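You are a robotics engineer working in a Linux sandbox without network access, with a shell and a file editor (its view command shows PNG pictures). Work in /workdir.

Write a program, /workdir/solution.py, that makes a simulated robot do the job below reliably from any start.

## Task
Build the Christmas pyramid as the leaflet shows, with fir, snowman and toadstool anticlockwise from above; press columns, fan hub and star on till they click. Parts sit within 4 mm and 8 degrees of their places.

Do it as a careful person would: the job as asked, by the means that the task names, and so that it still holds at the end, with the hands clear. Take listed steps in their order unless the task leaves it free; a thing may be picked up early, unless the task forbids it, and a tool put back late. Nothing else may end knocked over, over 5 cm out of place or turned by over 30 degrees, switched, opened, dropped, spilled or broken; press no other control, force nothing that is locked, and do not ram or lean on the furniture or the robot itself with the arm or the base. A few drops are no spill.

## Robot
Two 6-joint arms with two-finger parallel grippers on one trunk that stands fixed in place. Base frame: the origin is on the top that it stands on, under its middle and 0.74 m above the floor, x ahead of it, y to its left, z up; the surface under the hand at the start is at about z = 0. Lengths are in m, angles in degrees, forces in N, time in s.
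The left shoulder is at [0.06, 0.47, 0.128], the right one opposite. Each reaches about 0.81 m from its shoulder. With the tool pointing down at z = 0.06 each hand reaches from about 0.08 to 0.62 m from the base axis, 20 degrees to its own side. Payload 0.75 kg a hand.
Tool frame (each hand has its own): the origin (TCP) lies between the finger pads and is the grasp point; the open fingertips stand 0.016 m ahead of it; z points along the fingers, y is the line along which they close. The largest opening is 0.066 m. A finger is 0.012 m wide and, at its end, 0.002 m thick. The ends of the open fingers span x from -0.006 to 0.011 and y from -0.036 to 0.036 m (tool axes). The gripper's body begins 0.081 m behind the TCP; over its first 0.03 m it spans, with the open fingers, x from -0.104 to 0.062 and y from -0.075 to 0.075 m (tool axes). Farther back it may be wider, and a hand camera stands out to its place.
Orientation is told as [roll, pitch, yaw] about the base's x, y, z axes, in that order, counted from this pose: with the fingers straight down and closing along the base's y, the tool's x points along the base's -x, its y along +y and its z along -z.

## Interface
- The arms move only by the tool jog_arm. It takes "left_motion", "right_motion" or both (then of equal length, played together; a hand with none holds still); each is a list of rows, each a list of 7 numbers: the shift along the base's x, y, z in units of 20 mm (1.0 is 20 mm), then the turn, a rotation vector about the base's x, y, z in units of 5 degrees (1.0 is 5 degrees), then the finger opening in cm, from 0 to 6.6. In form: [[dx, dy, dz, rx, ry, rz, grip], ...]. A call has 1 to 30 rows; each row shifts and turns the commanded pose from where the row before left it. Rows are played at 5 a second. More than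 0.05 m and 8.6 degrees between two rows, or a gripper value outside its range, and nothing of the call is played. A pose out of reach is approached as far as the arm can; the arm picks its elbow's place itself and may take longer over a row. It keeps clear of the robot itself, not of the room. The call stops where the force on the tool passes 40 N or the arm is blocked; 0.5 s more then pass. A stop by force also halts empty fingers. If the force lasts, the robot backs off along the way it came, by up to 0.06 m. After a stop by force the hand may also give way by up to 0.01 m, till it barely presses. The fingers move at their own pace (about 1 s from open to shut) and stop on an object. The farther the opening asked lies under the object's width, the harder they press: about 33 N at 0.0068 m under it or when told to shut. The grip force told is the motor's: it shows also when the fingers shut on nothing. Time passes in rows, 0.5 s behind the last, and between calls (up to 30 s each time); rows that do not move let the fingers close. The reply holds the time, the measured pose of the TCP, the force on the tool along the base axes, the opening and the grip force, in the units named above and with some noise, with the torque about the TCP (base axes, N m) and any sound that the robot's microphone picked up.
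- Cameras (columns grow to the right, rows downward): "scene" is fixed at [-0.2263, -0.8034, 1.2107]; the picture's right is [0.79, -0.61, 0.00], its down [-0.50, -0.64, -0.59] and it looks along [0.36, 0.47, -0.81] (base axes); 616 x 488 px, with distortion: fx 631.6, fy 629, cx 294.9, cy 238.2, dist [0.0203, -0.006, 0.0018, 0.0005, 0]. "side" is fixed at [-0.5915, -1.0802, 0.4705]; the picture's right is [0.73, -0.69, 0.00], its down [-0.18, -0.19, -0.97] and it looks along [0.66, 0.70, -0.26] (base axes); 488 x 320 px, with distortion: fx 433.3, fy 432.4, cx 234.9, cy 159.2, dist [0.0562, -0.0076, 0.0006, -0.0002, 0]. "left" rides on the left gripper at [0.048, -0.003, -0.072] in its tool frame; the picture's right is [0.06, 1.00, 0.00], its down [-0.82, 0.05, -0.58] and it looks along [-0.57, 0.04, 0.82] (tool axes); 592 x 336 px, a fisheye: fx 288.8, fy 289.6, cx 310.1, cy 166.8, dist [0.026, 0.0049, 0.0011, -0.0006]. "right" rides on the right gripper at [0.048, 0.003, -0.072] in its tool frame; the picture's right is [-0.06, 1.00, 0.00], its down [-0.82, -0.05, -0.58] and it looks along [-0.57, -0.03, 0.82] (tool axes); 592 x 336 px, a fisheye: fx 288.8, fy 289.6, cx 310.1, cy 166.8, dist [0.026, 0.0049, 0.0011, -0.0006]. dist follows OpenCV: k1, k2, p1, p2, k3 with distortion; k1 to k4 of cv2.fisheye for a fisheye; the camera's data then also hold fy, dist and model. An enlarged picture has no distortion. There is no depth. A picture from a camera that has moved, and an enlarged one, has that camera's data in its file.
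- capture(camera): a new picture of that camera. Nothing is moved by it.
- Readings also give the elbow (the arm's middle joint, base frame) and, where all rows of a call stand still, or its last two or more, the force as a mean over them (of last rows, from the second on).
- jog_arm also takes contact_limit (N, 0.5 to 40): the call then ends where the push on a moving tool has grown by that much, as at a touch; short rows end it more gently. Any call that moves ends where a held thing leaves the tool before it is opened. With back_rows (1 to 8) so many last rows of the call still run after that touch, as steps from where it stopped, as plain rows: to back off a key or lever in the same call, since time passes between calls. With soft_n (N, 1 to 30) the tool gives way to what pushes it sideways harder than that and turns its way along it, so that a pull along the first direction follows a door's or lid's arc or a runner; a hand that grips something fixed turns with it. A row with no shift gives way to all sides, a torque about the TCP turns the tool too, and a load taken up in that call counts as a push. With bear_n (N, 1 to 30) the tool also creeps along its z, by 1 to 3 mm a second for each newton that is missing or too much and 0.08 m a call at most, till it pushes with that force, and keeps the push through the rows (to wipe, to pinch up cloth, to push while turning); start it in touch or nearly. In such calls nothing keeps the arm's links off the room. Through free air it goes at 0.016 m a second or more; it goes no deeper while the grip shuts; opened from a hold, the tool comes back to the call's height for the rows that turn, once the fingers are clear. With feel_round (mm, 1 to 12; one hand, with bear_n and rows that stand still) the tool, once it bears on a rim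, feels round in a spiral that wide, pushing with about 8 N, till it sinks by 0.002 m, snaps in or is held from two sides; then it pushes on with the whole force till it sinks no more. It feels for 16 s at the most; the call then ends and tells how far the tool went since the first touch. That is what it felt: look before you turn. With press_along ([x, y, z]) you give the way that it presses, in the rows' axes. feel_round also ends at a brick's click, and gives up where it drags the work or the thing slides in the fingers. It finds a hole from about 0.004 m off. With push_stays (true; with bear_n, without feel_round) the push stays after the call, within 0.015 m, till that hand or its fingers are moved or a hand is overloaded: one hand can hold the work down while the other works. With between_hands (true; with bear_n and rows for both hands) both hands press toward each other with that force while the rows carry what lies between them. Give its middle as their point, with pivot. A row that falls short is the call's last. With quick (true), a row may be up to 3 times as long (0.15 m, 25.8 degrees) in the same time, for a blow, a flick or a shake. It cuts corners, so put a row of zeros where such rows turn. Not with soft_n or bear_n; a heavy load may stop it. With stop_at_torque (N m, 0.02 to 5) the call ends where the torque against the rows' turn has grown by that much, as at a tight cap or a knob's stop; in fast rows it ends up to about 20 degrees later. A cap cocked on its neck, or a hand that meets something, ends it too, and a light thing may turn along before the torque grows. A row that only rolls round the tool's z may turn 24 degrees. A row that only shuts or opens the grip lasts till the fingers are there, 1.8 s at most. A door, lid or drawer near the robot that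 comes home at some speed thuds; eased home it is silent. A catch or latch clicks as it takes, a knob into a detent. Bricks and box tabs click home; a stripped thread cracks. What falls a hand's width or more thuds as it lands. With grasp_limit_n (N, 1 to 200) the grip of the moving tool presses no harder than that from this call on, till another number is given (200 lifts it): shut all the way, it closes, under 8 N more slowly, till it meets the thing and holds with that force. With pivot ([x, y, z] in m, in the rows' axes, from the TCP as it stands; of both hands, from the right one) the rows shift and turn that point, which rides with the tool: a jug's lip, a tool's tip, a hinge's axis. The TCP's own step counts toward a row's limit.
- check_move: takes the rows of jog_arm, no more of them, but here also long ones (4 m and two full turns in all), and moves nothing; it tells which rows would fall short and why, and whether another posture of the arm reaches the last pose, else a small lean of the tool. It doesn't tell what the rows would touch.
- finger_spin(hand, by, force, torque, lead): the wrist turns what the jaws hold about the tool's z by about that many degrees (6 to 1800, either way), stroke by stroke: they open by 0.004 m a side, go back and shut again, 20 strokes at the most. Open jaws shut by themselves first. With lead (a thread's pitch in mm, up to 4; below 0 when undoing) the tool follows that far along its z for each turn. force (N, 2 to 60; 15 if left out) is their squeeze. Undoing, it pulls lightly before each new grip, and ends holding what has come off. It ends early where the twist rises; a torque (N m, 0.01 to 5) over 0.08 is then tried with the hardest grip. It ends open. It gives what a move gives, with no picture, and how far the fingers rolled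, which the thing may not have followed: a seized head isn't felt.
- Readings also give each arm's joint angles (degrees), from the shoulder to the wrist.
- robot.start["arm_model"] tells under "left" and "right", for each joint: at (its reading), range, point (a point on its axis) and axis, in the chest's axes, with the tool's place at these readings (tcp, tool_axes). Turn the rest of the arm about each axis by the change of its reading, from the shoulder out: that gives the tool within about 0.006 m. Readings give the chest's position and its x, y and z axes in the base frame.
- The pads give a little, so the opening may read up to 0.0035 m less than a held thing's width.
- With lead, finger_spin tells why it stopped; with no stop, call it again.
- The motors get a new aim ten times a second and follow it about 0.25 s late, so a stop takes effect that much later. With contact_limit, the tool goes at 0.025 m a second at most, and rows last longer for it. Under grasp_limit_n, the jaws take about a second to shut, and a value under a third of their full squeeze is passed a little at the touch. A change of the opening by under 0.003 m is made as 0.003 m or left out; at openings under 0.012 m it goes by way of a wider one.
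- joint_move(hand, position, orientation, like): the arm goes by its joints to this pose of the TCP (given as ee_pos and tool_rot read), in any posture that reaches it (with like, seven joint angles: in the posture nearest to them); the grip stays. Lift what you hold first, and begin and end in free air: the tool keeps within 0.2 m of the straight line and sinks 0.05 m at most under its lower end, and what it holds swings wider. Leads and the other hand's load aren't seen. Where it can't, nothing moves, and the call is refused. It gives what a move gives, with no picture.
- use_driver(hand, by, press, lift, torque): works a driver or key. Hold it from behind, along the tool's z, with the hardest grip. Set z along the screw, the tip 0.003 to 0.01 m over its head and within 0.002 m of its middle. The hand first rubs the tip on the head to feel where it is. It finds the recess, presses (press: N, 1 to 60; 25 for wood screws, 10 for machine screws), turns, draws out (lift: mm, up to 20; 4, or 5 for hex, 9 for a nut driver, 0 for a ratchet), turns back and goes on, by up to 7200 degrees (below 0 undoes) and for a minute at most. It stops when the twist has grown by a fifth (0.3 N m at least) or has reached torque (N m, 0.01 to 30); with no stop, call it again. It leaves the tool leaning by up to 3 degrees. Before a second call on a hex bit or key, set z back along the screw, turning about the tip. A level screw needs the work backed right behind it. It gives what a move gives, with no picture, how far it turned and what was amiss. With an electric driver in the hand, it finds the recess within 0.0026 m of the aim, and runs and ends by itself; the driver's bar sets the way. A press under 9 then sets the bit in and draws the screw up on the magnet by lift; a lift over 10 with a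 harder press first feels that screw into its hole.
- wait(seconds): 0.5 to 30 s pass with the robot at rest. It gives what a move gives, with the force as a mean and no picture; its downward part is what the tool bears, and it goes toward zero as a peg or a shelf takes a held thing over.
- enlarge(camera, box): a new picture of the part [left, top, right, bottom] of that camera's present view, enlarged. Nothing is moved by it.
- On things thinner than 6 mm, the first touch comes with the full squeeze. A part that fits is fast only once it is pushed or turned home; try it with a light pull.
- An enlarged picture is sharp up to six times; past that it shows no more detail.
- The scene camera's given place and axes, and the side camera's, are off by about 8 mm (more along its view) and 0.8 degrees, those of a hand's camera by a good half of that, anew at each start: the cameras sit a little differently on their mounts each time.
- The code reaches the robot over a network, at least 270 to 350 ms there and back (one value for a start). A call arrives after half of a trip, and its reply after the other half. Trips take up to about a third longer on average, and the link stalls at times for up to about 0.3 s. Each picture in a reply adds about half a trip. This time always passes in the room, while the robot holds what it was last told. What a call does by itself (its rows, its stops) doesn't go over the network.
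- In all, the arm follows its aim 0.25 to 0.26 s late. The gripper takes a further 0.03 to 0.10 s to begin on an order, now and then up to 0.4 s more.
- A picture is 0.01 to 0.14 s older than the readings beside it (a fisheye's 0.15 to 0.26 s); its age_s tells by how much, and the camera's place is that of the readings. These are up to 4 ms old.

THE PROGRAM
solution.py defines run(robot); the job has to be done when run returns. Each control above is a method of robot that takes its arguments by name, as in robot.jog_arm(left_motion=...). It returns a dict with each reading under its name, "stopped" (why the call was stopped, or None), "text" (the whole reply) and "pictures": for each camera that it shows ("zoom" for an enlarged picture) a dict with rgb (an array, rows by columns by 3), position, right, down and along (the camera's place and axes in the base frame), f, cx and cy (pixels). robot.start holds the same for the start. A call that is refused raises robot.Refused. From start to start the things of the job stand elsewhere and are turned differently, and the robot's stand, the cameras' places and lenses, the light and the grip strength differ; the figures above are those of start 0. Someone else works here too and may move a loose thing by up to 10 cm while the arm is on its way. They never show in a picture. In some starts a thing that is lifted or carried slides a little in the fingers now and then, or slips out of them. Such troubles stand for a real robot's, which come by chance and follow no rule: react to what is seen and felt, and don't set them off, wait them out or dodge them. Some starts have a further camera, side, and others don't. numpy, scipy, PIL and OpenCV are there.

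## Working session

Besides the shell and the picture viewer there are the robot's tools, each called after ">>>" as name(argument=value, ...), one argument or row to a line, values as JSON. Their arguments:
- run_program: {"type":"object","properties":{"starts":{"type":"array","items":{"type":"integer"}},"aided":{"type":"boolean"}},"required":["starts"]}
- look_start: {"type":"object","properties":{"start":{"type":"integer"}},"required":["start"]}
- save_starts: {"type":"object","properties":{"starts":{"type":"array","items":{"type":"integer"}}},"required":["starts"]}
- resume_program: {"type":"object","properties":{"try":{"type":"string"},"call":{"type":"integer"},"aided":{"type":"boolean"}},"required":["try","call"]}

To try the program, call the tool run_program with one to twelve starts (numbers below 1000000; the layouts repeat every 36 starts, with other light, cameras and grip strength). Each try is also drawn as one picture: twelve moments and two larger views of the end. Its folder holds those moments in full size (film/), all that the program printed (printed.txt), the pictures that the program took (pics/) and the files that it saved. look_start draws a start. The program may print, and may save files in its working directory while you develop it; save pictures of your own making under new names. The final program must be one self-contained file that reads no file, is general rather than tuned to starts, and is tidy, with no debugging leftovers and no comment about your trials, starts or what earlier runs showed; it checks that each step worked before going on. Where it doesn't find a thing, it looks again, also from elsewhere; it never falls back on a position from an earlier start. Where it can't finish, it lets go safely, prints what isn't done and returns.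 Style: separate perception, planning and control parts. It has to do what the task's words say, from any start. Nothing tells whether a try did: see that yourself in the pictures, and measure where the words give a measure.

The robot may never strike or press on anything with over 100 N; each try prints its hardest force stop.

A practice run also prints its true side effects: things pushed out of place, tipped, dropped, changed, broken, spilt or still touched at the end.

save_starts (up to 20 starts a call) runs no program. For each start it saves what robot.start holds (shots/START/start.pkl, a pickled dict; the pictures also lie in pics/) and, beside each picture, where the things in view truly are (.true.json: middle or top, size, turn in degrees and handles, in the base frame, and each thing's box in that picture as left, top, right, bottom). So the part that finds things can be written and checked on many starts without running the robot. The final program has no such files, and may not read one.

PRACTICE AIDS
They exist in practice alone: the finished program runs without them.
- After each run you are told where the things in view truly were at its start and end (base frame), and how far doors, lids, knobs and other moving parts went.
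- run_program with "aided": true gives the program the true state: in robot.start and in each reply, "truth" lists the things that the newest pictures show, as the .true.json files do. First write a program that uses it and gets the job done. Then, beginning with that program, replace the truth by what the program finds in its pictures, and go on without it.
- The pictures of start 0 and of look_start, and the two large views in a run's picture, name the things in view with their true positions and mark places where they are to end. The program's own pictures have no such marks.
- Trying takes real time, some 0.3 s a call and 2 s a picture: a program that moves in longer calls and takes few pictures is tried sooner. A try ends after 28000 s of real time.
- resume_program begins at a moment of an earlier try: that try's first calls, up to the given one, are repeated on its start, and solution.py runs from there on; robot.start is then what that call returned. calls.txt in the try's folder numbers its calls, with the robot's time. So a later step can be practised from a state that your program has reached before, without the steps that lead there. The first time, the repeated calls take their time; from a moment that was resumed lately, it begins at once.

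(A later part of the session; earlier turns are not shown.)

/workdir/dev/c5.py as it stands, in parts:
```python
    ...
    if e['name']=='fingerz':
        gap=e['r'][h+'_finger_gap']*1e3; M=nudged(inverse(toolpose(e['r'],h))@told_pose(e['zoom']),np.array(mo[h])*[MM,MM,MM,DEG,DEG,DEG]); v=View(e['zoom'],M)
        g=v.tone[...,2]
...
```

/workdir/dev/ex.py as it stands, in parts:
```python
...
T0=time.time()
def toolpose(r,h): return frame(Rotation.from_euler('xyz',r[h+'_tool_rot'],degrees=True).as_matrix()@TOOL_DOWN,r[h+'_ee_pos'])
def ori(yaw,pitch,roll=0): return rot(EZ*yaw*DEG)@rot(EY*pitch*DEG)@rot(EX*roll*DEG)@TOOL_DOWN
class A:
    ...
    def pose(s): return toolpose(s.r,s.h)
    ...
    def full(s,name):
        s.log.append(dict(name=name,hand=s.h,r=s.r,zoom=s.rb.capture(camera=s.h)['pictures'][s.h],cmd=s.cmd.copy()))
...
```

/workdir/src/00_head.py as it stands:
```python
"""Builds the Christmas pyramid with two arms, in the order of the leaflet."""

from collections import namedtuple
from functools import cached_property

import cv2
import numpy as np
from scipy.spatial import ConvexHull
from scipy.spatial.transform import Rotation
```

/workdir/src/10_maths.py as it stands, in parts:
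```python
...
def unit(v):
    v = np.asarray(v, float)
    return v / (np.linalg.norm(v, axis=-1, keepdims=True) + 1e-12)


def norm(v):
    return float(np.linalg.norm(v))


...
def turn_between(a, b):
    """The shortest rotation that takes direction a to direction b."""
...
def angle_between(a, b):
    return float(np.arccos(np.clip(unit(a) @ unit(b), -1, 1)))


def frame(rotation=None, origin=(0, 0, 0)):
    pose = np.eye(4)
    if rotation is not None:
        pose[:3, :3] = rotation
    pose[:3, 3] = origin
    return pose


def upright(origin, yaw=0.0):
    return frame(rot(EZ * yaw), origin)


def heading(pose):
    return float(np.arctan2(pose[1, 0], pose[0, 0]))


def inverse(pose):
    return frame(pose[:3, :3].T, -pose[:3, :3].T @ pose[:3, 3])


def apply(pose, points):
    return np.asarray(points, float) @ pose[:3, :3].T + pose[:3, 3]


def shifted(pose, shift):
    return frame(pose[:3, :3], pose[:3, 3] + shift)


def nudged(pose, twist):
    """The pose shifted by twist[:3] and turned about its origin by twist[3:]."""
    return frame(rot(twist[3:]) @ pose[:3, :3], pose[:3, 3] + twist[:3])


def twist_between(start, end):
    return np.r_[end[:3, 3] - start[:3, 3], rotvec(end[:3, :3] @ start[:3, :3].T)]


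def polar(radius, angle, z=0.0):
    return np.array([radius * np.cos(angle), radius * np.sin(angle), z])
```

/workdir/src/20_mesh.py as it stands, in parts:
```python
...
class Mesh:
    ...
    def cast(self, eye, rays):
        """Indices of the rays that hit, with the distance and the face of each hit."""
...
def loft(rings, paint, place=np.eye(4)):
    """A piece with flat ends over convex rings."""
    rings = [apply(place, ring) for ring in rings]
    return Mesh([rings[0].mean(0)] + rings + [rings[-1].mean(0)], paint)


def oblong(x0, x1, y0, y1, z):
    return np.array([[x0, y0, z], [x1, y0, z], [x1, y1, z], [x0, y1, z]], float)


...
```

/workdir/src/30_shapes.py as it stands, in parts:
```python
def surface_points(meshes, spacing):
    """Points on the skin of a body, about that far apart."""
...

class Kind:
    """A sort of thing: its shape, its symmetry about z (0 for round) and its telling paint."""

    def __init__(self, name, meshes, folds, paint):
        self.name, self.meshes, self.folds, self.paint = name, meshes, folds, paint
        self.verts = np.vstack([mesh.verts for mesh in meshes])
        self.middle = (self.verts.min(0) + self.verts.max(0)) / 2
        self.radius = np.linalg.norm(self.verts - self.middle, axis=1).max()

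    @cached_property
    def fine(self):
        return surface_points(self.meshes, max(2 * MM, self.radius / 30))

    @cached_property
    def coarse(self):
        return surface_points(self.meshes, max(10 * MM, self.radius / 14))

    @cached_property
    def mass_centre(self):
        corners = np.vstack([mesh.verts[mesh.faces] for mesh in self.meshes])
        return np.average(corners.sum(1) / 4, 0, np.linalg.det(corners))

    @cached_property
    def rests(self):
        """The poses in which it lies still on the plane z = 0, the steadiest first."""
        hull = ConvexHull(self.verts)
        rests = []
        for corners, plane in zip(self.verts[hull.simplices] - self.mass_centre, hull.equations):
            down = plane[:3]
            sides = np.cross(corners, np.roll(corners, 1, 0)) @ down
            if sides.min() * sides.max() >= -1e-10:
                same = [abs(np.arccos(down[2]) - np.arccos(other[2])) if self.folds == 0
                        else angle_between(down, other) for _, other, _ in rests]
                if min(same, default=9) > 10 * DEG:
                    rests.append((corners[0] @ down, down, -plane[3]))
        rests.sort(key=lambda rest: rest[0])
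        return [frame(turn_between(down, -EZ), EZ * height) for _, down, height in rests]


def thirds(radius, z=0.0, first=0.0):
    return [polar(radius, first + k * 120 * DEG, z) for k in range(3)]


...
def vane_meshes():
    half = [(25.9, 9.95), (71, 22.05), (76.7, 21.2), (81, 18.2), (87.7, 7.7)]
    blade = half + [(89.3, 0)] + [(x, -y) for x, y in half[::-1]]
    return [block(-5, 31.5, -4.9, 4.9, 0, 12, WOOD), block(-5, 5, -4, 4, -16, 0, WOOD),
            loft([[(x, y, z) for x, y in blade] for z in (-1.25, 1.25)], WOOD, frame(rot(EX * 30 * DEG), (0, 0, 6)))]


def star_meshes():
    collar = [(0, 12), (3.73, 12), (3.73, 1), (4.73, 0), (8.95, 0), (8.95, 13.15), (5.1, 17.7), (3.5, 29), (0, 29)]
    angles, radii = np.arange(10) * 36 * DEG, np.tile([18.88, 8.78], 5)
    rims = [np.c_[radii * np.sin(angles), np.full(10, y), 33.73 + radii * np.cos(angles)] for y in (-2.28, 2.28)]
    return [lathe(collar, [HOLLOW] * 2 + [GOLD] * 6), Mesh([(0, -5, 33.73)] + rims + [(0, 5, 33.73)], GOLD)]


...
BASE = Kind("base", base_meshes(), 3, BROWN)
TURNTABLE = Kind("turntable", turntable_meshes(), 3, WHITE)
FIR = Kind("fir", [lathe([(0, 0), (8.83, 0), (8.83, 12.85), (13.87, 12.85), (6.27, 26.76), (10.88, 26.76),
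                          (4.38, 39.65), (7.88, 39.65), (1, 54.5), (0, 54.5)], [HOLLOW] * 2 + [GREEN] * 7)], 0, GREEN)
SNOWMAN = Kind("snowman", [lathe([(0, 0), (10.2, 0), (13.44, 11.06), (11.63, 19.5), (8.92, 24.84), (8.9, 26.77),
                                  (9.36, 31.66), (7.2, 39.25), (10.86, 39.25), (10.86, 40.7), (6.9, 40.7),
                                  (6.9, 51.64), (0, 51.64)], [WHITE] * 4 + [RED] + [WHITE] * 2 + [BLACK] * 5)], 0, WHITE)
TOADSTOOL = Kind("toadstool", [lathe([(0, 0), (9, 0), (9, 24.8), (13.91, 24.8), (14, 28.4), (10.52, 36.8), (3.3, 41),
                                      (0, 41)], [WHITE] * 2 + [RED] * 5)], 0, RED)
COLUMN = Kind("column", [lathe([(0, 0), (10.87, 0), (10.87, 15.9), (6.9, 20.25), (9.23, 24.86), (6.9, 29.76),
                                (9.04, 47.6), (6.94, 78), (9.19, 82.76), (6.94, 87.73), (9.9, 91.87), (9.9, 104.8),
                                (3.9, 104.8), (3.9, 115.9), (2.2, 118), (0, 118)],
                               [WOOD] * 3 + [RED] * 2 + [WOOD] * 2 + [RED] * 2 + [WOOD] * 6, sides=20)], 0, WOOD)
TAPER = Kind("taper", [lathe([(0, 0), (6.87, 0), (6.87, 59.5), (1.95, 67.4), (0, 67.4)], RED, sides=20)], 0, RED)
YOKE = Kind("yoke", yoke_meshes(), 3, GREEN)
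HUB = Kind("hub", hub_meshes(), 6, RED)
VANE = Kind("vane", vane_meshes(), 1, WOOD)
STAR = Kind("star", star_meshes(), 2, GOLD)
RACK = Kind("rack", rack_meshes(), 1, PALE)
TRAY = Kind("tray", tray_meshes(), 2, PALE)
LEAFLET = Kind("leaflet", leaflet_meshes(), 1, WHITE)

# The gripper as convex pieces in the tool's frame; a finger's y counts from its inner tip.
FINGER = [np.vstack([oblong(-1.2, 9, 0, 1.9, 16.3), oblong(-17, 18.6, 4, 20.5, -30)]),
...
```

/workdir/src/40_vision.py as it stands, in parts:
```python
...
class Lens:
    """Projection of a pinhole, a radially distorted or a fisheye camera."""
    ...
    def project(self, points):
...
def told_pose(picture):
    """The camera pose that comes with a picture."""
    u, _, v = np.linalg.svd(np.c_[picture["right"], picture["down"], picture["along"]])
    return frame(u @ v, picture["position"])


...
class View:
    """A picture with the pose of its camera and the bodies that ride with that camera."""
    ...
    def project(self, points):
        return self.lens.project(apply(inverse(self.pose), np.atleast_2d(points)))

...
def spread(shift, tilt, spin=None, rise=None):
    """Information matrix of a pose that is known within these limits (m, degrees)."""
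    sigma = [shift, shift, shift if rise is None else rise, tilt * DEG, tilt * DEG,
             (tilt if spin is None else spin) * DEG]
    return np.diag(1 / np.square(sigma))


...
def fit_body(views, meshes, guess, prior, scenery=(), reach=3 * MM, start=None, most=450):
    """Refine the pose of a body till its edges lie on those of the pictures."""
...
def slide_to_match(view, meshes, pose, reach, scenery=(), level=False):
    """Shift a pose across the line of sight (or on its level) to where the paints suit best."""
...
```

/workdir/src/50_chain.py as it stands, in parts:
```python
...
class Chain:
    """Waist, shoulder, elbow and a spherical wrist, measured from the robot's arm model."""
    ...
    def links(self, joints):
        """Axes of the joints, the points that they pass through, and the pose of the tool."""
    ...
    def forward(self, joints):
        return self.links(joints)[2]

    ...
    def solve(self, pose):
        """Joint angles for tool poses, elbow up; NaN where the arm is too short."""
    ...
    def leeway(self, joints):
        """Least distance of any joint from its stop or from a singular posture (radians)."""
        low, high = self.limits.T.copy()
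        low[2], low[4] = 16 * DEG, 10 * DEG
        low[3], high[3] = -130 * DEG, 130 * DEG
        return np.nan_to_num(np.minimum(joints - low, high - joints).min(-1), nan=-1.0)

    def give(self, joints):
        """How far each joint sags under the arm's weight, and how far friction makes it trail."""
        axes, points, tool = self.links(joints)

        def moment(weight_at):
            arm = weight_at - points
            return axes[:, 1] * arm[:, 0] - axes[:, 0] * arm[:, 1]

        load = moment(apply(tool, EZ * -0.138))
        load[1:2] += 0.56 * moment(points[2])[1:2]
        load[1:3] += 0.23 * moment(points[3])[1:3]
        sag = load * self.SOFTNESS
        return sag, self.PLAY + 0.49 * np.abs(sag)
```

```bash
cd /workdir; python - <<'E'
import re
s=open('src/30_shapes.py').read()
a=s.index('class Kind:'); b=s.index('def thirds(')
s=s[:a]+'''class Kind:
    """A sort of thing: its shape, its symmetry about z (0 for round) and its telling paint."""

    def __init__(self, name, meshes, folds, paint):
        self.name, self.meshes, self.folds, self.paint = name, meshes, folds, paint
        self.verts = np.vstack([mesh.verts for mesh in meshes])
        low, high = self.verts.min(0), self.verts.max(0)
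        self.box = np.vstack([oblong(low[0], high[0], low[1], high[1], z) for z in (low[2], high[2])])
        self.middle = (low + high) / 2
        self.radius = np.linalg.norm(self.verts - self.middle, axis=1).max()

    @cached_property
    def fine(self):
        return surface_points(self.meshes, max(2 * MM, self.radius / 30))

    @cached_property
    def coarse(self):
        return surface_points(self.meshes, max(8 * MM, self.radius / 14))

    @cached_property
    def rests(self):
        """The poses in which it lies still on the plane z = 0, the likeliest first."""
        corners = np.vstack([mesh.verts[mesh.faces] for mesh in self.meshes])
        centre = np.average(corners.sum(1) / 4, 0, np.linalg.det(corners))
        hull = ConvexHull(self.verts - centre)
        rests = []
        for corners, plane in zip(hull.points[hull.simplices], hull.equations):
            down = plane[:3]
            sides = np.cross(corners, np.roll(corners, 1, 0)) @ down
            if sides.min() * sides.max() >= -1e-12:
                apart = [angle_between(down, other) if self.folds in (1, 2)
                         else abs(np.arccos(down[2]) - np.arccos(other[2])) for _, other, _ in rests]
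                if min(apart, default=9) > 10 * DEG:
                    basin = np.sum(hull.equations[:, :3] @ down > 0.7) / plane[3] ** 2
                    rests.append((-basin, down, centre @ down - plane[3]))
        rests.sort(key=lambda rest: rest[0])
        return [frame(turn_between(down, -EZ), EZ * height) for _, down, height in rests]


'''+s[b:]
a=s.index('# The gripper as convex')
s=s[:a]+'''# The gripper as six-sided pieces in the tool's frame; a finger's y counts from its inner tip.
FINGER_RINGS = [oblong(-1.2, 9, 0, 1.9, 16.3), oblong(-17, 18.6, 4, 20.5, -30), oblong(-28, 28, 5, 26, -50),
                oblong(-24, 24, 5, 26, -75)]
FINGER = [np.vstack(pair) * MM for pair in zip(FINGER_RINGS, FINGER_RINGS[1:])]
PALM = [np.vstack([oblong(x0, x1, -y, y, z0), oblong(x0, x1, -y, y, z1)]) * MM for x0, x1, y, z0, z1 in
        [(-23, 23, 78, -104, -71), (37, 67, 14, -97, -67), (-108, 40, 28, -144, -90), (-38, 38, 38, -230, -100)]]
FINGER_MESHES = {side: [loft([ring * [1, side, 1] for ring in FINGER_RINGS], BLACK)] for side in (1, -1)}


def finger_bodies(tool, gap):
    """Both fingers as bodies that can hide things from a camera."""
    return [(meshes, tool @ frame(None, EY * side * gap / 2)) for side, meshes in FINGER_MESHES.items()]


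class Thing:
    """A thing at the pose where it was last seen."""

    def __init__(self, kind, pose):
        self.kind, self.pose = kind, pose

    @property
    def body(self):
        return self.kind.meshes, self.pose

    @property
    def middle(self):
        return apply(self.pose, self.kind.middle)


'''
open('src/30_shapes.py','w').write(s)
E
cat > src/55_space.py <<'E'
# ----------------------------------------------------------------------------
# Planning: keeping clear
# ----------------------------------------------------------------------------

def balls(points, radius):
    points = np.reshape(points, (-1, 3))
    return np.c_[points, np.broadcast_to(radius, len(points))]


def beads(start, end, radius):
    """A rod as a string of balls."""
    return balls(np.linspace(start, end, 2 + int(norm(np.subtract(end, start)) / radius * 1.5)), radius)


def stand_balls(chains):
    """The robot's mast and the feet of its arms."""
    parts = [beads((0, 0, 0), (0, 0, 0.1), 0.035), beads((0, 0, 0.1), (-0.2, 0, 0.53), 0.03),
             balls([polar(0.035, k * 45 * DEG, 0.02) for k in range(8)], 0.022)]
    for chain in chains:
        foot = chain.shoulder * [1, 1, 0]
        parts += [balls([foot + polar(0.1, k * 7.5 * DEG) for k in range(48)], 0.012),
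                  balls([foot + polar(0.05, k * 20 * DEG, z) for k in range(18) for z in (0.03, 0.058)], 0.022),
                  balls(chain.shoulder - EZ * 0.015, 0.058)]
    return np.vstack(parts)


def arm_balls(chain, joints):
    """A whole arm as an obstacle for the other."""
    _, points, tool = chain.links(joints)
    return np.vstack([beads(points[1], points[2], 0.045), beads(points[2], points[3], 0.04),
                      beads(points[3], tool[:3, 3], 0.045),
                      beads(*apply(tool, [(0, -0.06, -0.08), (0, 0.06, -0.08)]), 0.03),
                      beads(*apply(tool, [(-0.085, 0, -0.115), (0.045, 0, -0.09)]), 0.04)])


def planes_of(corners):
    """Outward planes of a six-sided piece given by two rings of four corners."""
    a, b, c = corners[[[0, 4, 0, 1, 2, 3], [1, 5, 1, 2, 3, 0], [2, 6, 5, 6, 7, 4]],]
    normals = unit(np.cross(b - a, c - a))
    normals *= np.sign(np.sum(normals * (a - corners.mean(0)), 1))[:, None]
    return np.c_[normals, -np.sum(normals * a, 1)]


class Hand:
    """The gripper at one opening, and the box round what it holds, in the tool's frame."""

    def __init__(self, gap, load=None):
        pieces = [(piece + EY * gap / 2) * [1, side, 1] for piece in FINGER for side in (1, -1)] + PALM
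        slack = [0, 0, 2, 2, 3, 3] + [4] * len(PALM)
        if load is not None:
            pieces, slack = pieces + [apply(load.pose, load.kind.box)], slack + [0]
        self.corners = np.vstack(pieces)
        self.slack = np.array(slack, np.float32) * MM
        self.planes = np.stack([planes_of(piece) for piece in pieces], 1).reshape(-1, 4).astype(np.float32)

    def distances(self, points):
        heights = self.planes[:, :3] @ points.T.astype(np.float32) + self.planes[:, 3:]
        return (heights.reshape(6, len(self.slack), -1).max(0) - self.slack[:, None]).min(0)


class Space:
    """What one arm has to keep clear of: balls on the skin of things, and a floor."""

    HORIZON = 0.05

    def __init__(self, chain, things, fixed, floor=0.0, focus=()):
        self.chain, self.floor, self.things = chain, floor, list(things)
        parts = [fixed]
        for thing in things:
            coarse = apply(thing.pose, thing.kind.coarse)
            if any(norm(point - thing.middle) < thing.kind.radius + 0.06 for point in focus):
                fine = apply(thing.pose, thing.kind.fine)
                parts.append(balls(fine[cdist(fine, focus).min(1) < 0.06], 0.0))
                coarse = coarse[cdist(coarse, focus).min(1) > 0.055]
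            parts.append(balls(coarse, 2 * MM))
        self.balls = np.vstack(parts).astype(np.float32)
        self.low, self.high = self.balls[:, :3] - self.balls[:, 3:], self.balls[:, :3] + self.balls[:, 3:]
        self.tall = self.balls[self.high[:, 2] > 0.13]

    def clearance(self, hand, joints):
        """Least distance of the hand and the forearm from anything, up to the horizon."""
        _, points, tool = self.chain.links(joints)
        corners = apply(tool, hand.corners)
        low, high = corners.min(0), corners.max(0)
        near = np.all((self.high > low - self.HORIZON) & (self.low < high + self.HORIZON), 1)
        near = np.vstack([self.balls[near], beads(points[1], points[2], 0.04)])
        to_hand = hand.distances((near[:, :3] - tool[:3, 3]) @ tool[:3, :3]) - near[:, 3]
        forearm = beads(points[2], points[3], 0.04)
        to_arm = cdist(forearm[:, :3], self.tall[:, :3]).min(0) - self.tall[:, 3] - 0.04
        to_floor = (corners[:, 2].reshape(-1, 8).min(1) - hand.slack).min() - self.floor
        return float(min(self.HORIZON, to_floor, to_hand.min(), to_arm.min()))

    def sweep(self, hand, start, end):
        """How far the fastest corner of the hand travels."""
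        track = [apply(self.chain.forward(joints), hand.corners) for joints in np.linspace(start, end, 5)]
        return np.linalg.norm(np.diff(track, axis=0), axis=2).max(1).sum()

    def passable(self, hand, start, end, margin):
        """Whether a straight way keeps the margin, which may shrink toward an end that is tighter."""
        length = self.sweep(hand, start, end) + 1e-6
        first, last = (self.clearance(hand, joints) - 1.5 * MM for joints in (start, end))
        gone = 0.0
        while gone < length:
            need = min(margin, min(first, 0.7 * first) + 0.12 * gone, min(last, 0.7 * last) + 0.12 * (length - gone))
            spare = self.clearance(hand, start + (end - start) * gone / length) - need
            if spare < 0:
                return False
            gone += spare + max(0.5 * need, 3 * MM)
        return True

    def exits(self, hand, joints, margin):
        """Postures in the open that can be reached straight from this one."""
        tool = self.chain.forward(joints)
        shifts = [up * EZ - back * tool[:3, 2] for up, back in ((0.05, 0), (0.03, 0.05), (0.11, 0), (0.08, 0.1))]
        others = [self.chain.solve(shifted(tool, shift)) for shift in shifts]
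        others += [joints - np.eye(6)[1] * lift * DEG for lift in (12, 26)]
        return [joints] + [other for other in others if self.chain.leeway(other) > 0
                           and self.clearance(hand, other) > margin and self.passable(hand, joints, other, margin)]

    def route(self, hand, start, goal, margin=0.02):
        """Waypoints from start to goal in the joints, or None."""
        if self.passable(hand, start, goal, margin):
            return [start, goal]
        ways = []
        for out in self.exits(hand, start, margin):
            for back in self.exits(hand, goal, margin):
                ways.append([start, out, back, goal])
                for share in (0.15, 0.5, 0.85):
                    for lift in (-12, -30):
                        over = out + (back - out) * share
                        over[1:3] = np.array([lift, 70 - lift]) * DEG
                        ways.append([start, out, over, back, goal])
        ways.sort(key=lambda way: sum(travel(a, b) for a, b in zip(way, way[1:])))
        for way in ways[1:120]:
            if (all(self.clearance(hand, over) > margin for over in way[2:-2])
                    and all(self.passable(hand, a, b, margin) for a, b in zip(way[1:-2], way[2:-1]))):
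                return way
        return None


def travel(start, end):
    """A measure of how long a move between postures takes, in rows."""
    return np.linalg.norm((end - start) / (np.array([4.5, 4.5, 6, 8, 8, 8]) * DEG), axis=-1)


# ----------------------------------------------------------------------------
# Planning: where to look from
# ----------------------------------------------------------------------------

LOOK_TURNS = np.array([rot(polar(lean * DEG, bearing * DEG)) @ rot(EZ * roll * DEG) @ TOOL_DOWN
                       for lean in (0, 14, 28, 42, 56) for bearing in range(0, 360, 30 if lean else 360)
                       for roll in range(0, 360, 30)])


def viewpoints(chain, mount, target, distances, raised):
    """Postures that put the target that far above the middle of the picture, with their lines of sight."""
    sights = LOOK_TURNS @ mount[:3, :3] @ [0, -np.sin(raised), np.cos(raised)]
    poses = np.tile(np.eye(4), (len(distances), len(sights), 1, 1))
    poses[..., :3, :3] = LOOK_TURNS
    poses[..., :3, 3] = target - np.multiply.outer(distances, sights) - LOOK_TURNS @ mount[:3, 3]
    joints = chain.solve(poses)
    good = (chain.leeway(joints) > 8 * DEG) & (joints[..., 2] > 35 * DEG)
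    return joints[good], np.multiply.outer(distances, sights)[good]


def share_in_sight(space, eye, points, ignore=()):
    """The share of these points that no other thing hides from the eye."""
    rays, ranges = unit(points - eye), np.linalg.norm(points - eye, axis=1)
    clear = np.ones(len(points), bool)
    for thing in space.things:
        towards = thing.middle - eye
        if thing not in ignore and np.any(towards @ towards - (rays @ towards) ** 2 < thing.kind.radius ** 2):
            for mesh in thing.kind.meshes:
                hit, distance, _ = mesh.cast(apply(inverse(thing.pose), eye), rays @ thing.pose[:3, :3])
                clear[hit[distance < ranges[hit] - 2 * MM]] = False
    return clear.mean()


E
cat > src/58_calibration.py <<'E'
# ----------------------------------------------------------------------------
# Perception: what an arm's readings and its camera's told place are off by
# ----------------------------------------------------------------------------

class Calibration:
    """Joint offsets and camera mount, found from sightings of one thing that stands on the table."""

    DOUBT = np.r_[np.array([1.5, 1.5, 1.5, 3, 3, 3]) * DEG, np.full(3, 4.5 * MM), np.full(3, 0.5 * DEG),
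                  1, 1, 0.3 * MM, 0.05 * DEG, 0.05 * DEG, 1]
    NOISE = np.diag(np.r_[np.full(3, 0.15 * MM), np.full(3, 0.08 * DEG)] ** 2)

    def __init__(self, chain, told_mount):
        self.chain, self.told_mount = chain, told_mount
        self.errors = np.zeros(18)
        self.information = np.diag(self.DOUBT ** -2.0)
        self.sightings, self.anchor = [], np.eye(4)

    @property
    def offsets(self):
        return self.errors[:6]

    @property
    def mount(self):
        return nudged(self.told_mount, self.errors[6:12])

    @property
    def target(self):
        return nudged(self.anchor, self.errors[12:])

    def camera(self, read_joints):
        return self.chain.forward(read_joints + self.offsets) @ self.mount

    def rates(self, read_joints):
        """How the target's pose, as the camera has it, changes with each error (base axes)."""
        axes, points, tool = self.chain.links(read_joints + self.offsets)
        origin, turn = self.target[:3, 3], tool[:3, :3]
        eye = apply(tool, self.mount[:3, 3])
        return np.vstack([-np.c_[np.cross(axes, origin - points), axes], -np.c_[turn.T, np.zeros((3, 3))],
                          -np.c_[np.cross(turn.T, origin - eye), turn.T], np.eye(6)]).T

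    def gain(self, read_joints):
        """How much a sighting from this posture would tell."""
        rates = self.rates(read_joints)
        return np.linalg.slogdet(4 * self.NOISE + rates @ np.linalg.solve(self.information, rates.T))[1]

    def restart(self, pose):
        """Take a target that stands near this pose, and forget the sightings so far."""
        self.sightings, self.anchor = [], upright(pose[:3, 3] * [1, 1, 0], heading(pose))
        self.errors[12:] = 0

    def add(self, read_joints, camera, fit):
        """Take in one more sighting; returns how far each is off, in its own standard deviations."""
        weight = np.linalg.inv(np.linalg.inv(fit.information + spread(0.1, 30)) + self.NOISE)
        self.sightings.append((read_joints, inverse(camera) @ fit.pose, weight))
        for _ in range(6):
            self.information, pull, misses = np.diag(self.DOUBT ** -2.0), -self.errors / self.DOUBT ** 2, []
            for joints, seen, weight in self.sightings:
                miss = twist_between(self.target, self.camera(joints) @ seen)
                misses.append(np.sqrt(miss @ weight @ miss / 6))
                rates = self.rates(joints)
                trusted = rates.T @ weight / max(1.0, misses[-1] / 2)
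                self.information += trusted @ rates
                pull += trusted @ miss
            self.errors += np.linalg.solve(self.information, pull)
        return np.array(misses)


E
cat > src/70_arm.py <<'E'
# ----------------------------------------------------------------------------
# Control: one arm
# ----------------------------------------------------------------------------

class Setback(Exception):
    """A step did not go as planned; the job takes stock and tries again."""


def tool_pose(position, angles):
    return frame(Rotation.from_euler("xyz", angles, degrees=True).as_matrix() @ TOOL_DOWN, position)


def tool_values(pose):
    """Position and angles of a pose, as finely as the robot keeps them."""
    angles = Rotation.from_matrix(pose[:3, :3] @ TOOL_DOWN).as_euler("xyz", degrees=True)
    return np.round(pose[:3, 3], 4).tolist(), np.round(angles, 1).tolist()


class Arm:
    """An arm with its camera, moved with allowance for its sag, its friction and its calibration."""

    def __init__(self, robot, side):
        self.robot, self.side, self.reply = robot, side, robot.start
        self.chain = Chain(robot.start["arm_model"][side], np.array(robot.start["chest position"]))
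        self.lens = Lens(robot.start["pictures"][side])
        self.calibration = Calibration(self.chain, inverse(self.read_pose) @ told_pose(robot.start["pictures"][side]))
        self.opening, self.load = WIDEST, None
        self.command = self.read_pose
        self.tint = np.zeros(3)

    def reading(self, name):
        return self.reply[f"{self.side}_{name}"]

    @property
    def read_pose(self):
        return tool_pose(self.reading("ee_pos"), self.reading("tool_rot"))

    @property
    def joints(self):
        return self.chain.solve(self.read_pose) + self.calibration.offsets

    @property
    def tool(self):
        return self.chain.forward(self.joints)

    @property
    def gap(self):
        return self.reading("finger_gap")

    @property
    def hand(self):
        return Hand(max(self.gap, self.opening), self.load)

    def aim(self, joints, sense=0.0):
        """The pose to ask for so that the joints slide to these angles in this sense, or stay there."""
        sag, play = self.chain.give(joints, self.load.kind.weight if self.load else 0.0)
        return self.chain.forward(joints - self.calibration.offsets - sag + sense * play)

    def take_over(self):
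        """Give the robot a command that is known exactly, where the arm stands."""
        position, angles = tool_values(self.aim(self.joints))
        self.reply = self.robot.joint_move(hand=self.side, position=position, orientation=angles,
                                           like=self.reading("joint angles"))
        self.command = tool_pose(position, angles)

    def play(self, aims, **options):
        """Send these poses as rows; a call that is cut short is a setback."""
        rows, ends, last = [], [], self.command
        for aim in aims:
            start, twist = last, twist_between(last, aim)
            parts = 1 + int(max(norm(twist[:3]) / 0.049, norm(twist[3:]) / DEG / 8.3))
            for part in range(1, parts + 1):
                ends.append(tool_pose(*tool_values(nudged(start, twist * part / parts))))
                step, last = twist_between(last, ends[-1]), ends[-1]
                rows.append(np.r_[step[:3] / 0.02, step[3:] / DEG / 5, self.opening * 100].tolist())
        for first in range(0, len(rows), 30):
            self.reply = self.robot.jog_arm(**{self.side + "_motion": rows[first:first + 30]}, **options)
            self.command = ends[first:first + 30][-1]
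            if self.reply["stopped"] or "out of reach" in self.reply["text"]:
                self.command = self.read_pose
                raise Setback(f"the {self.side} arm was stopped: {self.reply['stopped'] or 'out of reach'}")

    def aims_along(self, waypoints, pace):
        """Aims that lead the joints through the waypoints, gently at both ends; pace is metres a row."""
        path = [waypoints[0]]
        for start, end in zip(waypoints, waypoints[1:]):
            path += list(np.linspace(start, end, 2 + int(2 * travel(start, end)))[1:])
        tools = [self.chain.forward(joints) for joints in path]
        twists = np.array([twist_between(a, b) for a, b in zip(tools, tools[1:])])
        marks = np.r_[0, np.cumsum(np.maximum(np.linalg.norm(twists[:, :3], axis=1) / pace,
                                              np.linalg.norm(twists[:, 3:], axis=1) * 0.3 / pace) + 1e-9)]
        speeds = np.ones(int(marks[-1]) + 3)
        speeds[[0, 1, -2, -1]] = 0.35, 0.75, 0.6, 0.2
        times = np.r_[0, np.cumsum(speeds)] / speeds.sum() * marks[-1]
        path = np.stack([np.interp(times, marks, column) for column in np.transpose(path)], 1)
        senses = np.clip(np.diff(path, axis=0) / np.diff(times)[:, None] / (3 * pace * DEG), -1, 1)
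        return [self.aim(joints, sense) for joints, sense in zip(path, np.vstack([senses[:1], senses]))], path[-1]

    def follow(self, waypoints, pace):
        """Go through the waypoints and come to rest with the joints unstrained."""
        aims, end = self.aims_along(waypoints, pace)
        self.play(aims + [aims[-1], self.aim(end)])

    def move(self, space, goal):
        """Go to a posture by a way that keeps clear; False if there is none."""
        way = space.route(self.hand, self.joints, goal)
        if way is not None:
            self.follow(way, 0.028 if self.load else 0.04)
        return way is not None

    def shoot(self, point, size):
        """An enlarged picture of what lies within this size round a point."""
        local = apply(inverse(self.tool @ self.calibration.mount), point)
        half = np.clip(size / 2 / norm(local) * self.lens.focal[0], 40, self.lens.size[1] / 2 - 1)
        middle = np.clip(self.lens.project(local)[0], half, self.lens.size - half)
        picture = self.robot.enlarge(camera=self.side, box=[int(v) for v in (*(middle - half), *(middle + half))])
        picture = picture["pictures"]["zoom"]
        view = View(picture, np.eye(4), self.tint)
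        view.side, view.gap = self.side, self.gap
        view.read_joints = self.chain.solve(told_pose(picture) @ inverse(self.calibration.told_mount))
        return self.locate(view)

    def locate(self, view):
        """Give one of this arm's views the pose that the present calibration implies."""
        view.pose = self.calibration.camera(view.read_joints)
        view.tool = view.pose @ inverse(self.calibration.mount)
        view.riders = finger_bodies(view.tool, view.gap)
        return view


E
python - <<'E'
s=open('/workdir/src/00_head.py').read()
if 'cdist' not in s:
    s=s.replace("from scipy.spatial.transform","from scipy.spatial.distance import cdist\nfrom scipy.spatial.transform")
open('/workdir/src/00_head.py','w').write(s.rstrip()+'\n\n\n')
s=open('/workdir/src/30_shapes.py').read()
s=s.replace("# The gripper as six-sided","WIDEST = 0.066\n\n# The gripper as six-sided")
s=s.replace('''        self.radius = np.linalg.norm(self.verts - self.middle, axis=1).max()

    @cached_property
    def fine''','''        self.radius = np.linalg.norm(self.verts - self.middle, axis=1).max()
        self.weight = 0.0

    @cached_property
    def fine''')
open('/workdir/src/30_shapes.py','w').write(s)
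s=open('/workdir/src/50_chain.py').read()
s=s.replace("def give(self, joints):","def give(self, joints, carried=0.0):").replace("load = moment(apply(tool, EZ * -0.138))","load = moment(apply(tool, EZ * -0.138)) + carried * moment(tool[:3, 3])")
open('/workdir/src/50_chain.py','w').write(s)
E
cd dev; python - <<'E'
from eng import *
for k in [TURNTABLE,FIR,SNOWMAN,TOADSTOOL,COLUMN,TAPER,YOKE,HUB,VANE,STAR]:
    print(k.name,len(k.fine),len(k.coarse),[ (tuple(Rotation.from_matrix(r[:3,:3]).as_euler('xyz',degrees=True)[:2].round().astype(int).tolist()),round(r[2,3]*1e3,1)) for r in k.rests])
print([(k.name,len(k.fine),len(k.coarse)) for k in (BASE,RACK,TRAY,LEAFLET)])
E
```

```text
turntable 3202 398 [((0, 0), np.float64(0.0)), ((131, 57), np.float64(50.5)), ((180, 0), np.float64(135.0))]
fir 1084 68 [((102, 7), np.float64(16.1)), ((0, 0), np.float64(0.0)), ((180, 0), np.float64(54.5))]
snowman 1166 74 [((-96, 37), np.float64(14.2)), ((0, 0), np.float64(0.0)), ((180, 0), np.float64(51.6))]
toadstool 1004 74 [((79, -7), np.float64(8.8)), ((180, 0), np.float64(41.0)), ((176, 30), np.float64(37.0)), ((0, 0), np.float64(0.0))]
column 2014 116 [((91, 63), np.float64(10.9)), ((0, 0), np.float64(0.0)), ((180, 0), np.float64(118.0))]
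taper 826 70 [((90, -63), np.float64(6.8)), ((0, 0), np.float64(0.0)), ((180, 0), np.float64(67.4))]
yoke 1689 190 [((0, 0), np.float64(0.0)), ((180, 0), np.float64(10.7)), ((0, -90), np.float64(45.9))]
hub 2965 163 [((0, 0), np.float64(0.0)), ((175, 21), np.float64(29.6)), ((180, 0), np.float64(30.8)), ((90, 45), np.float64(28.5))]
vane 1867 122 [((165, 0), np.float64(12.8)), ((154, 6), np.float64(16.1)), ((133, 0), np.float64(11.8)), ((-38, 12), np.float64(15.8)), ((-57, 4), np.float64(12.4)), ((-87, -10), np.float64(5.7)), ((90, -11), np.float64(5.8)), ((34, 0), np.float64(15.5)), ((0, -90), np.float64(5.0))]
star 938 52 [((100, -7), np.float64(10.9)), ((100, 7), np.float64(10.9)), ((-100, 7), np.float64(10.9)), ((-100, -7), np.float64(10.9)), ((0, 0), np.float64(0.0)), ((0, 77), np.float64(8.7)), ((0, -77), np.float64(8.7)), ((180, -36), np.float64(42.6)), ((180, 36), np.float64(42.6))]
[('base', 7280, 1397), ('rack', 4410, 698), ('tray', 3610, 642), ('leaflet', 5151, 1097)]<sys>:0: UserWarning: Gimbal lock detected. Setting third angle to zero since it is not possible to uniquely determine all angles.
```

```bash
cd /workdir; python - <<'E'
s=open('src/30_shapes.py').read()
a=s.index('    @cached_property\n    def rests'); b=s.index('def thirds(')
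s=s[:a]+'''    @cached_property
    def rests(self):
        """The poses in which it lies still on the plane z = 0, the usual one first."""
        corners = np.vstack([mesh.verts[mesh.faces] for mesh in self.meshes])
        centre = np.average(corners.sum(1) / 4, 0, np.linalg.det(corners))
        hull = ConvexHull(self.verts - centre)
        downs = []
        for plane in hull.equations[np.argsort(hull.equations[:, :3] @ -self.usual_down)]:
            down = plane[:3]
            tipped = unit(down + [turn_between(EZ, down) @ polar(0.14, k * 30 * DEG) for k in range(12)])
            apart = [min(angle_between(rot(EZ * turn) @ down, other) for turn in self.turns) for other in downs]
            if (hull.points @ tipped.T).max(0).min() > -plane[3] - 0.05 * MM and min(apart, default=9) > 25 * DEG:
                downs.append(down)
        return [frame(turn_between(down, -EZ), EZ * (self.verts @ down).max()) for down in downs]

    @property
    def turns(self):
        """The turns about its z that leave it as it was."""
        return np.linspace(0, 2 * np.pi, self.folds or 24, endpoint=False)


'''+s[b:]
s=s.replace("def __init__(self, name, meshes, folds, paint):\n","def __init__(self, name, meshes, folds, paint, usual_down=-EZ):\n")
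s=s.replace("        self.weight = 0.0\n","        self.usual_down, self.weight = unit(usual_down), 0.0\n")
s=s.replace('Kind("vane", vane_meshes(), 1, WOOD)','Kind("vane", vane_meshes(), 1, WOOD, usual_down=(0.2, 0.6, -0.77))').replace('Kind("star", star_meshes(), 2, GOLD)','Kind("star", star_meshes(), 2, GOLD, usual_down=(0, -1, 0.15))')
open('src/30_shapes.py','w').write(s)
E
cat > src/75_bench.py <<'E'
# ----------------------------------------------------------------------------
# Control: both arms at the table, and looking with them
# ----------------------------------------------------------------------------

UNSURVEYED_FLOOR = 0.28


class Bench:
    """The two arms, of which one works at a time, and what is known to stand on the table."""

    def __init__(self, robot):
        self.arms = [Arm(robot, side) for side in ("left", "right")]
        self.stand = stand_balls([arm.chain for arm in self.arms])
        self.things, self.floor, self.working = [], UNSURVEYED_FLOOR, None

    def other(self, arm):
        return self.arms[arm is self.arms[0]]

    def parked(self, arm):
        return arm.chain.solve(frame(rot(EY * -10 * DEG) @ TOOL_DOWN, arm.chain.shoulder + [0.25, 0, 0.18]))

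    def space(self, arm, without=(), focus=()):
        other = self.other(arm)
        fixed = np.vstack([self.stand, arm_balls(other.chain, other.joints if arm is self.working or not self.working
                                                 else self.parked(other))])
        return Space(arm.chain, [thing for thing in self.things if thing not in without], fixed, self.floor, focus)

    def park(self, arm):
        if not arm.move(self.space(arm), self.parked(arm)):
            raise Setback(f"the {arm.side} arm finds no way back")

    def take_turn(self, arm):
        """Get the other arm out of this one's way."""
        if self.working not in (arm, None):
            self.park(self.working)
        self.working = arm

    def view(self, arm, target, size, distances, dislike, raised=12 * DEG, subject=None):
        """Take a picture of the target from the least disliked place that is free and shows it."""
        self.take_turn(arm)
        space, hand, mount = self.space(arm), arm.hand, arm.calibration.mount
        postures, sights = viewpoints(arm.chain, mount, target, distances, raised)
        points = apply(subject.pose, subject.kind.coarse[::5]) if subject else target[None]
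        costs = travel(arm.joints, postures) + dislike(postures, sights)
        choices = []
        for index in np.argsort(costs):
            if len(choices) >= 12 and costs[index] > min(choices)[0] or len(choices) >= 60:
                break
            if space.clearance(hand, postures[index]) > 0.022:
                eye = (arm.chain.forward(postures[index]) @ mount)[:3, 3]
                choices.append((costs[index] + 60 * (1 - share_in_sight(space, eye, points, [subject])), index))
        for _, index in sorted(choices)[:6]:
            if arm.move(space, postures[index]):
                return arm.shoot(target, size)
        return None

    def survey(self, arm):
        """Wide pictures from above of this arm's half of the table."""
        def slant(_, sights):
            return 60 * (1 + unit(sights)[:, 2]) + 80 * np.linalg.norm(sights, axis=1)

        side = np.sign(arm.chain.shoulder[1])
        spots = [(0.2, 0.5), (0.5, 0.48), (0.5, 0.26), (0.42, 0.05), (0.14, 0.08), (0.14, 0.3), (0.32, 0.3)]
        views = [self.view(arm, np.array([x, side * y, 0]), 1.0, (0.37, 0.41, 0.46), slant, 8 * DEG) for x, y in spots]
        return [view for view in views if view]


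E
cat > dev/harness.py <<'E'
"""dev harness: records calls, guards wall clock"""
from eng import *
import eng
T0=time.time()
class Rec:
    def __init__(s,robot,limit=3000):
        s.rb=robot; s.start=robot.start; s.Refused=robot.Refused; s.log=[]; s.limit=limit; s.n=0
    def __getattr__(s,name):
        f=getattr(s.rb,name)
        def call(**k):
            if time.time()-T0>s.limit: raise KeyboardInterrupt('wall clock')
            r=f(**k); s.n+=1
            s.log.append((name,k,{a:b for a,b in r.items() if a not in('pictures','truth')})); s.last=r
            return r
        return call
def packview(v,**k):
    return dict(png=cv2.imencode('.png',v.rgb)[1],f=float(v.lens.focal[0]),fy=float(v.lens.focal[1]),cx=float(v.lens.centre[0]),cy=float(v.lens.centre[1]),pose=v.pose,side=v.side,gap=v.gap,read_joints=v.read_joints,tool=v.tool,**k)
def unpackview(d,tint=(0,0,0)):
    v=View(dict(d,rgb=cv2.imdecode(d['png'],1)),d['pose'],tint); v.side=d['side']; v.gap=d['gap']; v.read_joints=d['read_joints']; v.tool=d['tool']; v.riders=finger_bodies(v.tool,v.gap); v.name=d.get('name'); return v
class Fake:
    """kinematic stand-in for offline planning"""
    class Refused(Exception): pass
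    def __init__(s,start):
        s.start=start; s.r={k:v for k,v in start.items() if k!='pictures'}; s.rows=0; s.calls=0
    def put(s,h,G):
        s.r=dict(s.r); s.r[h+'_ee_pos'],s.r[h+'_tool_rot']=tool_values(G)
    def joint_move(s,hand,position,orientation,like=None): s.put(hand,tool_pose(position,orientation)); return s.r
    def jog_arm(s,**k):
        s.calls+=1
        for h in('left','right'):
            if h+'_motion' in k:
                G=tool_pose(s.r[h+'_ee_pos'],s.r[h+'_tool_rot'])
                for r in k[h+'_motion']: G=tool_pose(*tool_values(nudged(G,np.r_[np.array(r[:3])*.02,np.array(r[3:6])*5*DEG]))); s.rows+=1
                s.put(h,G); s.r[h+'_finger_gap']=r[6]/100
        return s.r
def startof(n): return pickle.load(open(f'/workdir/shots/{n}/start.pkl','rb'))
def truthof(n):
    t={}
    for f in glob.glob(f'/workdir/shots/{n}/pics/*.true.json'):
        for x in json.load(open(f))['things']: t[(x['name'],tuple(x['centre']))]=x
    return list(t.values())
E
cd dev; python - <<'E' 2>&1 | tail -40
from harness import *
for k in [TURNTABLE,FIR,SNOWMAN,TOADSTOOL,COLUMN,TAPER,YOKE,HUB,VANE,STAR]:
    t=time.time();print(k.name,[ (tuple(Rotation.from_matrix(r[:3,:3]).as_euler('xyz',degrees=True)[:2].round().astype(int).tolist()),round(float(r[2,3])*1e3,1)) for r in k.rests],round(time.time()-t,2))
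rb=Fake(startof(3)); B=Bench(rb)
def shoot(self,p,size):
    C=self.tool@self.calibration.mount; print(self.side,p,'eye',C[:3,3],'q',(self.joints/DEG).round(),rb.rows); return 1
Arm.shoot=shoot
t=time.time()
for a in B.arms: a.take_over(); B.park(a)
for a in B.arms: B.survey(a)
print(time.time()-t)
E
```

```text
<sys>:0: UserWarning: Gimbal lock detected. Setting third angle to zero since it is not possible to uniquely determine all angles.
turntable [((0, 0), 0.0), ((-111, 10), 50.5), ((-140, -62), 50.5), ((113, -24), 50.5)] 0.19
fir [((0, 0), 0.0), ((-103, 22), 16.1)] 0.3
snowman [((0, 0), 0.0), ((95, 22), 14.2), ((180, 0), 51.6)] 0.26
toadstool [((0, 0), 0.0), ((63, 65), 8.8), ((155, 18), 37.0), ((180, 0), 41.0)] 0.37
column [((0, 0), 0.0), ((90, -9), 10.7)] 0.27
taper [((0, 0), 0.0), ((90, -63), 6.8)] 0.16
yoke [((0, 0), 0.0), ((0, -90), 45.9), ((180, 0), 10.7)] 0.08
hub [((0, 0), 0.0), ((-90, -65), 28.5), ((90, 35), 28.5), ((171, 19), 29.6)] 0.22
vane [((-38, 12), 15.8), ((-64, 0), 10.7), ((0, 8), 16.5), ((-87, -10), 5.7), ((34, 0), 15.5), ((-120, -11), 11.0), ((0, -90), 5.0), ((87, -11), 5.8), ((180, -5), 12.4), ((154, 6), 16.1)] 0.03
star [((100, -7), 10.9), ((180, 36), 42.6), ((29, 75), 8.6), ((0, 0), 0.0)] 0.05
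left [0.2 0.5 0. ] eye [0.21  0.407 0.402] q [  6. -37. 105. -15. 112. -90.] 48
left [0.5  0.48 0.  ] eye [0.496 0.492 0.42 ] q [  12.    0.   74.  -18.   83. -140.] 62
left [0.5  0.26 0.  ] eye [0.501 0.272 0.422] q [ -16.   11.   59.  -19.   87. -138.] 73
left [0.42 0.05 0.  ] eye [0.427 0.171 0.457] q [ -26.   13.   56.  -37.   88. -122.] 83
left [0.14 0.08 0.  ] eye [0.149 0.078 0.419] q [ -62.    6.   66.  -29.  103. -100.] 97
left [0.14 0.3  0.  ] eye [0.064 0.245 0.404] q [ -69.  -28.  100.  -14.  105. -103.] 107
left [0.32 0.3  0.  ] eye [0.28  0.216 0.406] q [-36.  -6.  80. -14. 104. -99.] 118
right [ 0.2 -0.5  0. ] eye [ 0.21  -0.407  0.402] q [ -5. -37. 105.  15. 112.  90.] 152
right [ 0.5  -0.48  0.  ] eye [ 0.496 -0.492  0.421] q [-12.   1.  73.  18.  83. 140.] 166
right [ 0.5  -0.26  0.  ] eye [ 0.502 -0.272  0.422] q [ 16.  12.  58.  19.  87. 139.] 177
right [ 0.42 -0.05  0.  ] eye [ 0.422 -0.065  0.425] q [ 46.  23.  41.   7.  87. 167.] 188
right [ 0.14 -0.08  0.  ] eye [0.102 0.001 0.411] q [ 79.  15.  52.   9. 101. 142.] 202
right [ 0.14 -0.3   0.  ] eye [ 0.102 -0.215  0.404] q [ 67. -27.  99.  11.  99. 130.] 213
right [ 0.32 -0.3   0.  ] eye [ 0.328 -0.208  0.407] q [ 35.  -5.  78.  12.  97. 127.] 224
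0.5115365982055664
```

```bash
cd /workdir; cat >> src/75_bench.py <<'E'
    def calibrate(self, arm, base, count, distances):
        """Look at the base from telling postures, and correct the arm by what they show."""
        calibration = arm.calibration

        def dullness(postures, sights):
            gains = np.array([calibration.gain(joints - calibration.offsets) for joints in postures])
            return 14 * (gains.max() - gains) + 200 * np.maximum(0.62 + unit(sights)[:, 2], 0)

        misses = np.full(1, np.inf)
        for _ in range(count + 4):
            if len(calibration.sightings) >= count and misses.max() < 4:
                return
            guess = calibration.target
            view = self.view(arm, guess[:3, 3] + EZ * 0.02, 0.25 + 0.1 / (1 + len(calibration.sightings)), distances,
                             dullness, 10 * DEG)
            if view is None:
                break
            doubt = np.sqrt(np.trace(calibration.doubt(view.read_joints)[:3, :3]))
            start, _ = slide_to_match(view, BASE.meshes, guess, min(0.06, 4 * MM + 3 * doubt))
            fit = fit_body([view], BASE.meshes, start, spread(0.03, 8), reach=min(12 * MM, 3 * MM + doubt))
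            fit = fit_body([view], BASE.meshes, fit.pose, spread(0.03, 8)) if fit.count else fit
            if fit.quality > 0.5:
                misses = calibration.add(view.read_joints, view.pose, fit)
            LOG(view, fit, misses, doubt)


E
python - <<'E'
s=open('/workdir/src/58_calibration.py').read()
s=s.replace('''    def gain(self, read_joints):
        """How much a sighting from this posture would tell."""
        rates = self.rates(read_joints)
        return np.linalg.slogdet(4 * self.NOISE + rates @ np.linalg.solve(self.information, rates.T))[1]
''','''    def doubt(self, read_joints):
        """Covariance of where the target will be seen from this posture."""
        rates = self.rates(read_joints)
        return rates @ np.linalg.solve(self.information, rates.T)

    def gain(self, read_joints):
        """How much a sighting from this posture would tell."""
        return np.linalg.slogdet(4 * self.NOISE + self.doubt(read_joints))[1]
''')
s=s.replace("1, 1, 0.3 * MM, 0.05 * DEG, 0.05 * DEG, 1]","0.03, 0.03, 0.3 * MM, 0.05 * DEG, 0.05 * DEG, 0.2]")
open('/workdir/src/58_calibration.py','w').write(s)
E
cat > solution.py <<'E'
import sys; sys.path.insert(0,'/workdir/dev')
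from harness import *
def run(robot):
    rb=Rec(robot,900); D=dict(survey=[],cal=[],moves=[])
    try: main(rb,D)
    finally: D['log']=rb.log; pickle.dump(D,open('log.pkl','wb'))
def main(rb,D):
    B=Bench(rb); T=[t for t in rb.start['truth'] if 'base' in t['name']][0]; D['truth']=rb.start['truth']
    def LOG(view,fit,misses,doubt): D['cal'].append(packview(view,fit=tuple(fit),misses=misses,doubt=doubt))
    eng.LOG=LOG
    f=Arm.follow
    def follow(s,w,pace): f(s,w,pace); D['moves'].append((s.side,s.joints-w[-1],s.tool[:3,3]-s.chain.forward(w[-1])[:3,3],s.chain.solve(s.command),s.chain.solve(s.read_pose),s.reading('ft_force'),s.reading('moment')))
    Arm.follow=follow
    for a in B.arms: a.take_over(); B.park(a)
    base=upright([*T['centre'][:2],0],(T['yaw']+90)*DEG)
    for a in B.arms:
        B.floor=.28; B.things=[]
        D['survey']+=[packview(v) for v in B.survey(a)]
        a.calibration.restart(base); B.calibrate(a,None,3,(.36,.42)); e1=a.calibration.errors.copy()
        B.floor=.15; B.things=[Thing(LEAFLET,upright([.45,0,0]))]
        B.calibrate(a,None,9,(.24,.28,.32)); c=a.calibration; U=np.array([DEG]*6+[MM]*3+[DEG]*3+[MM]*3+[DEG]*3)
        print(a.side,(e1/U).round(1),'\n',(c.errors/U).round(1),'\n q',np.round([d['fit'][2] for d in D['cal'] if d['side']==a.side],2),D['cal'][-1]['misses'].round(1)); D[a.side]=(c.errors,c.told_mount,c.anchor)
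        B.park(a)
    print('move err mm',np.std([m[2] for m in D['moves']],0)*1e3,rb.last['time_s'],time.time()-T0,time.process_time())
E
```

```text
(no output)
```

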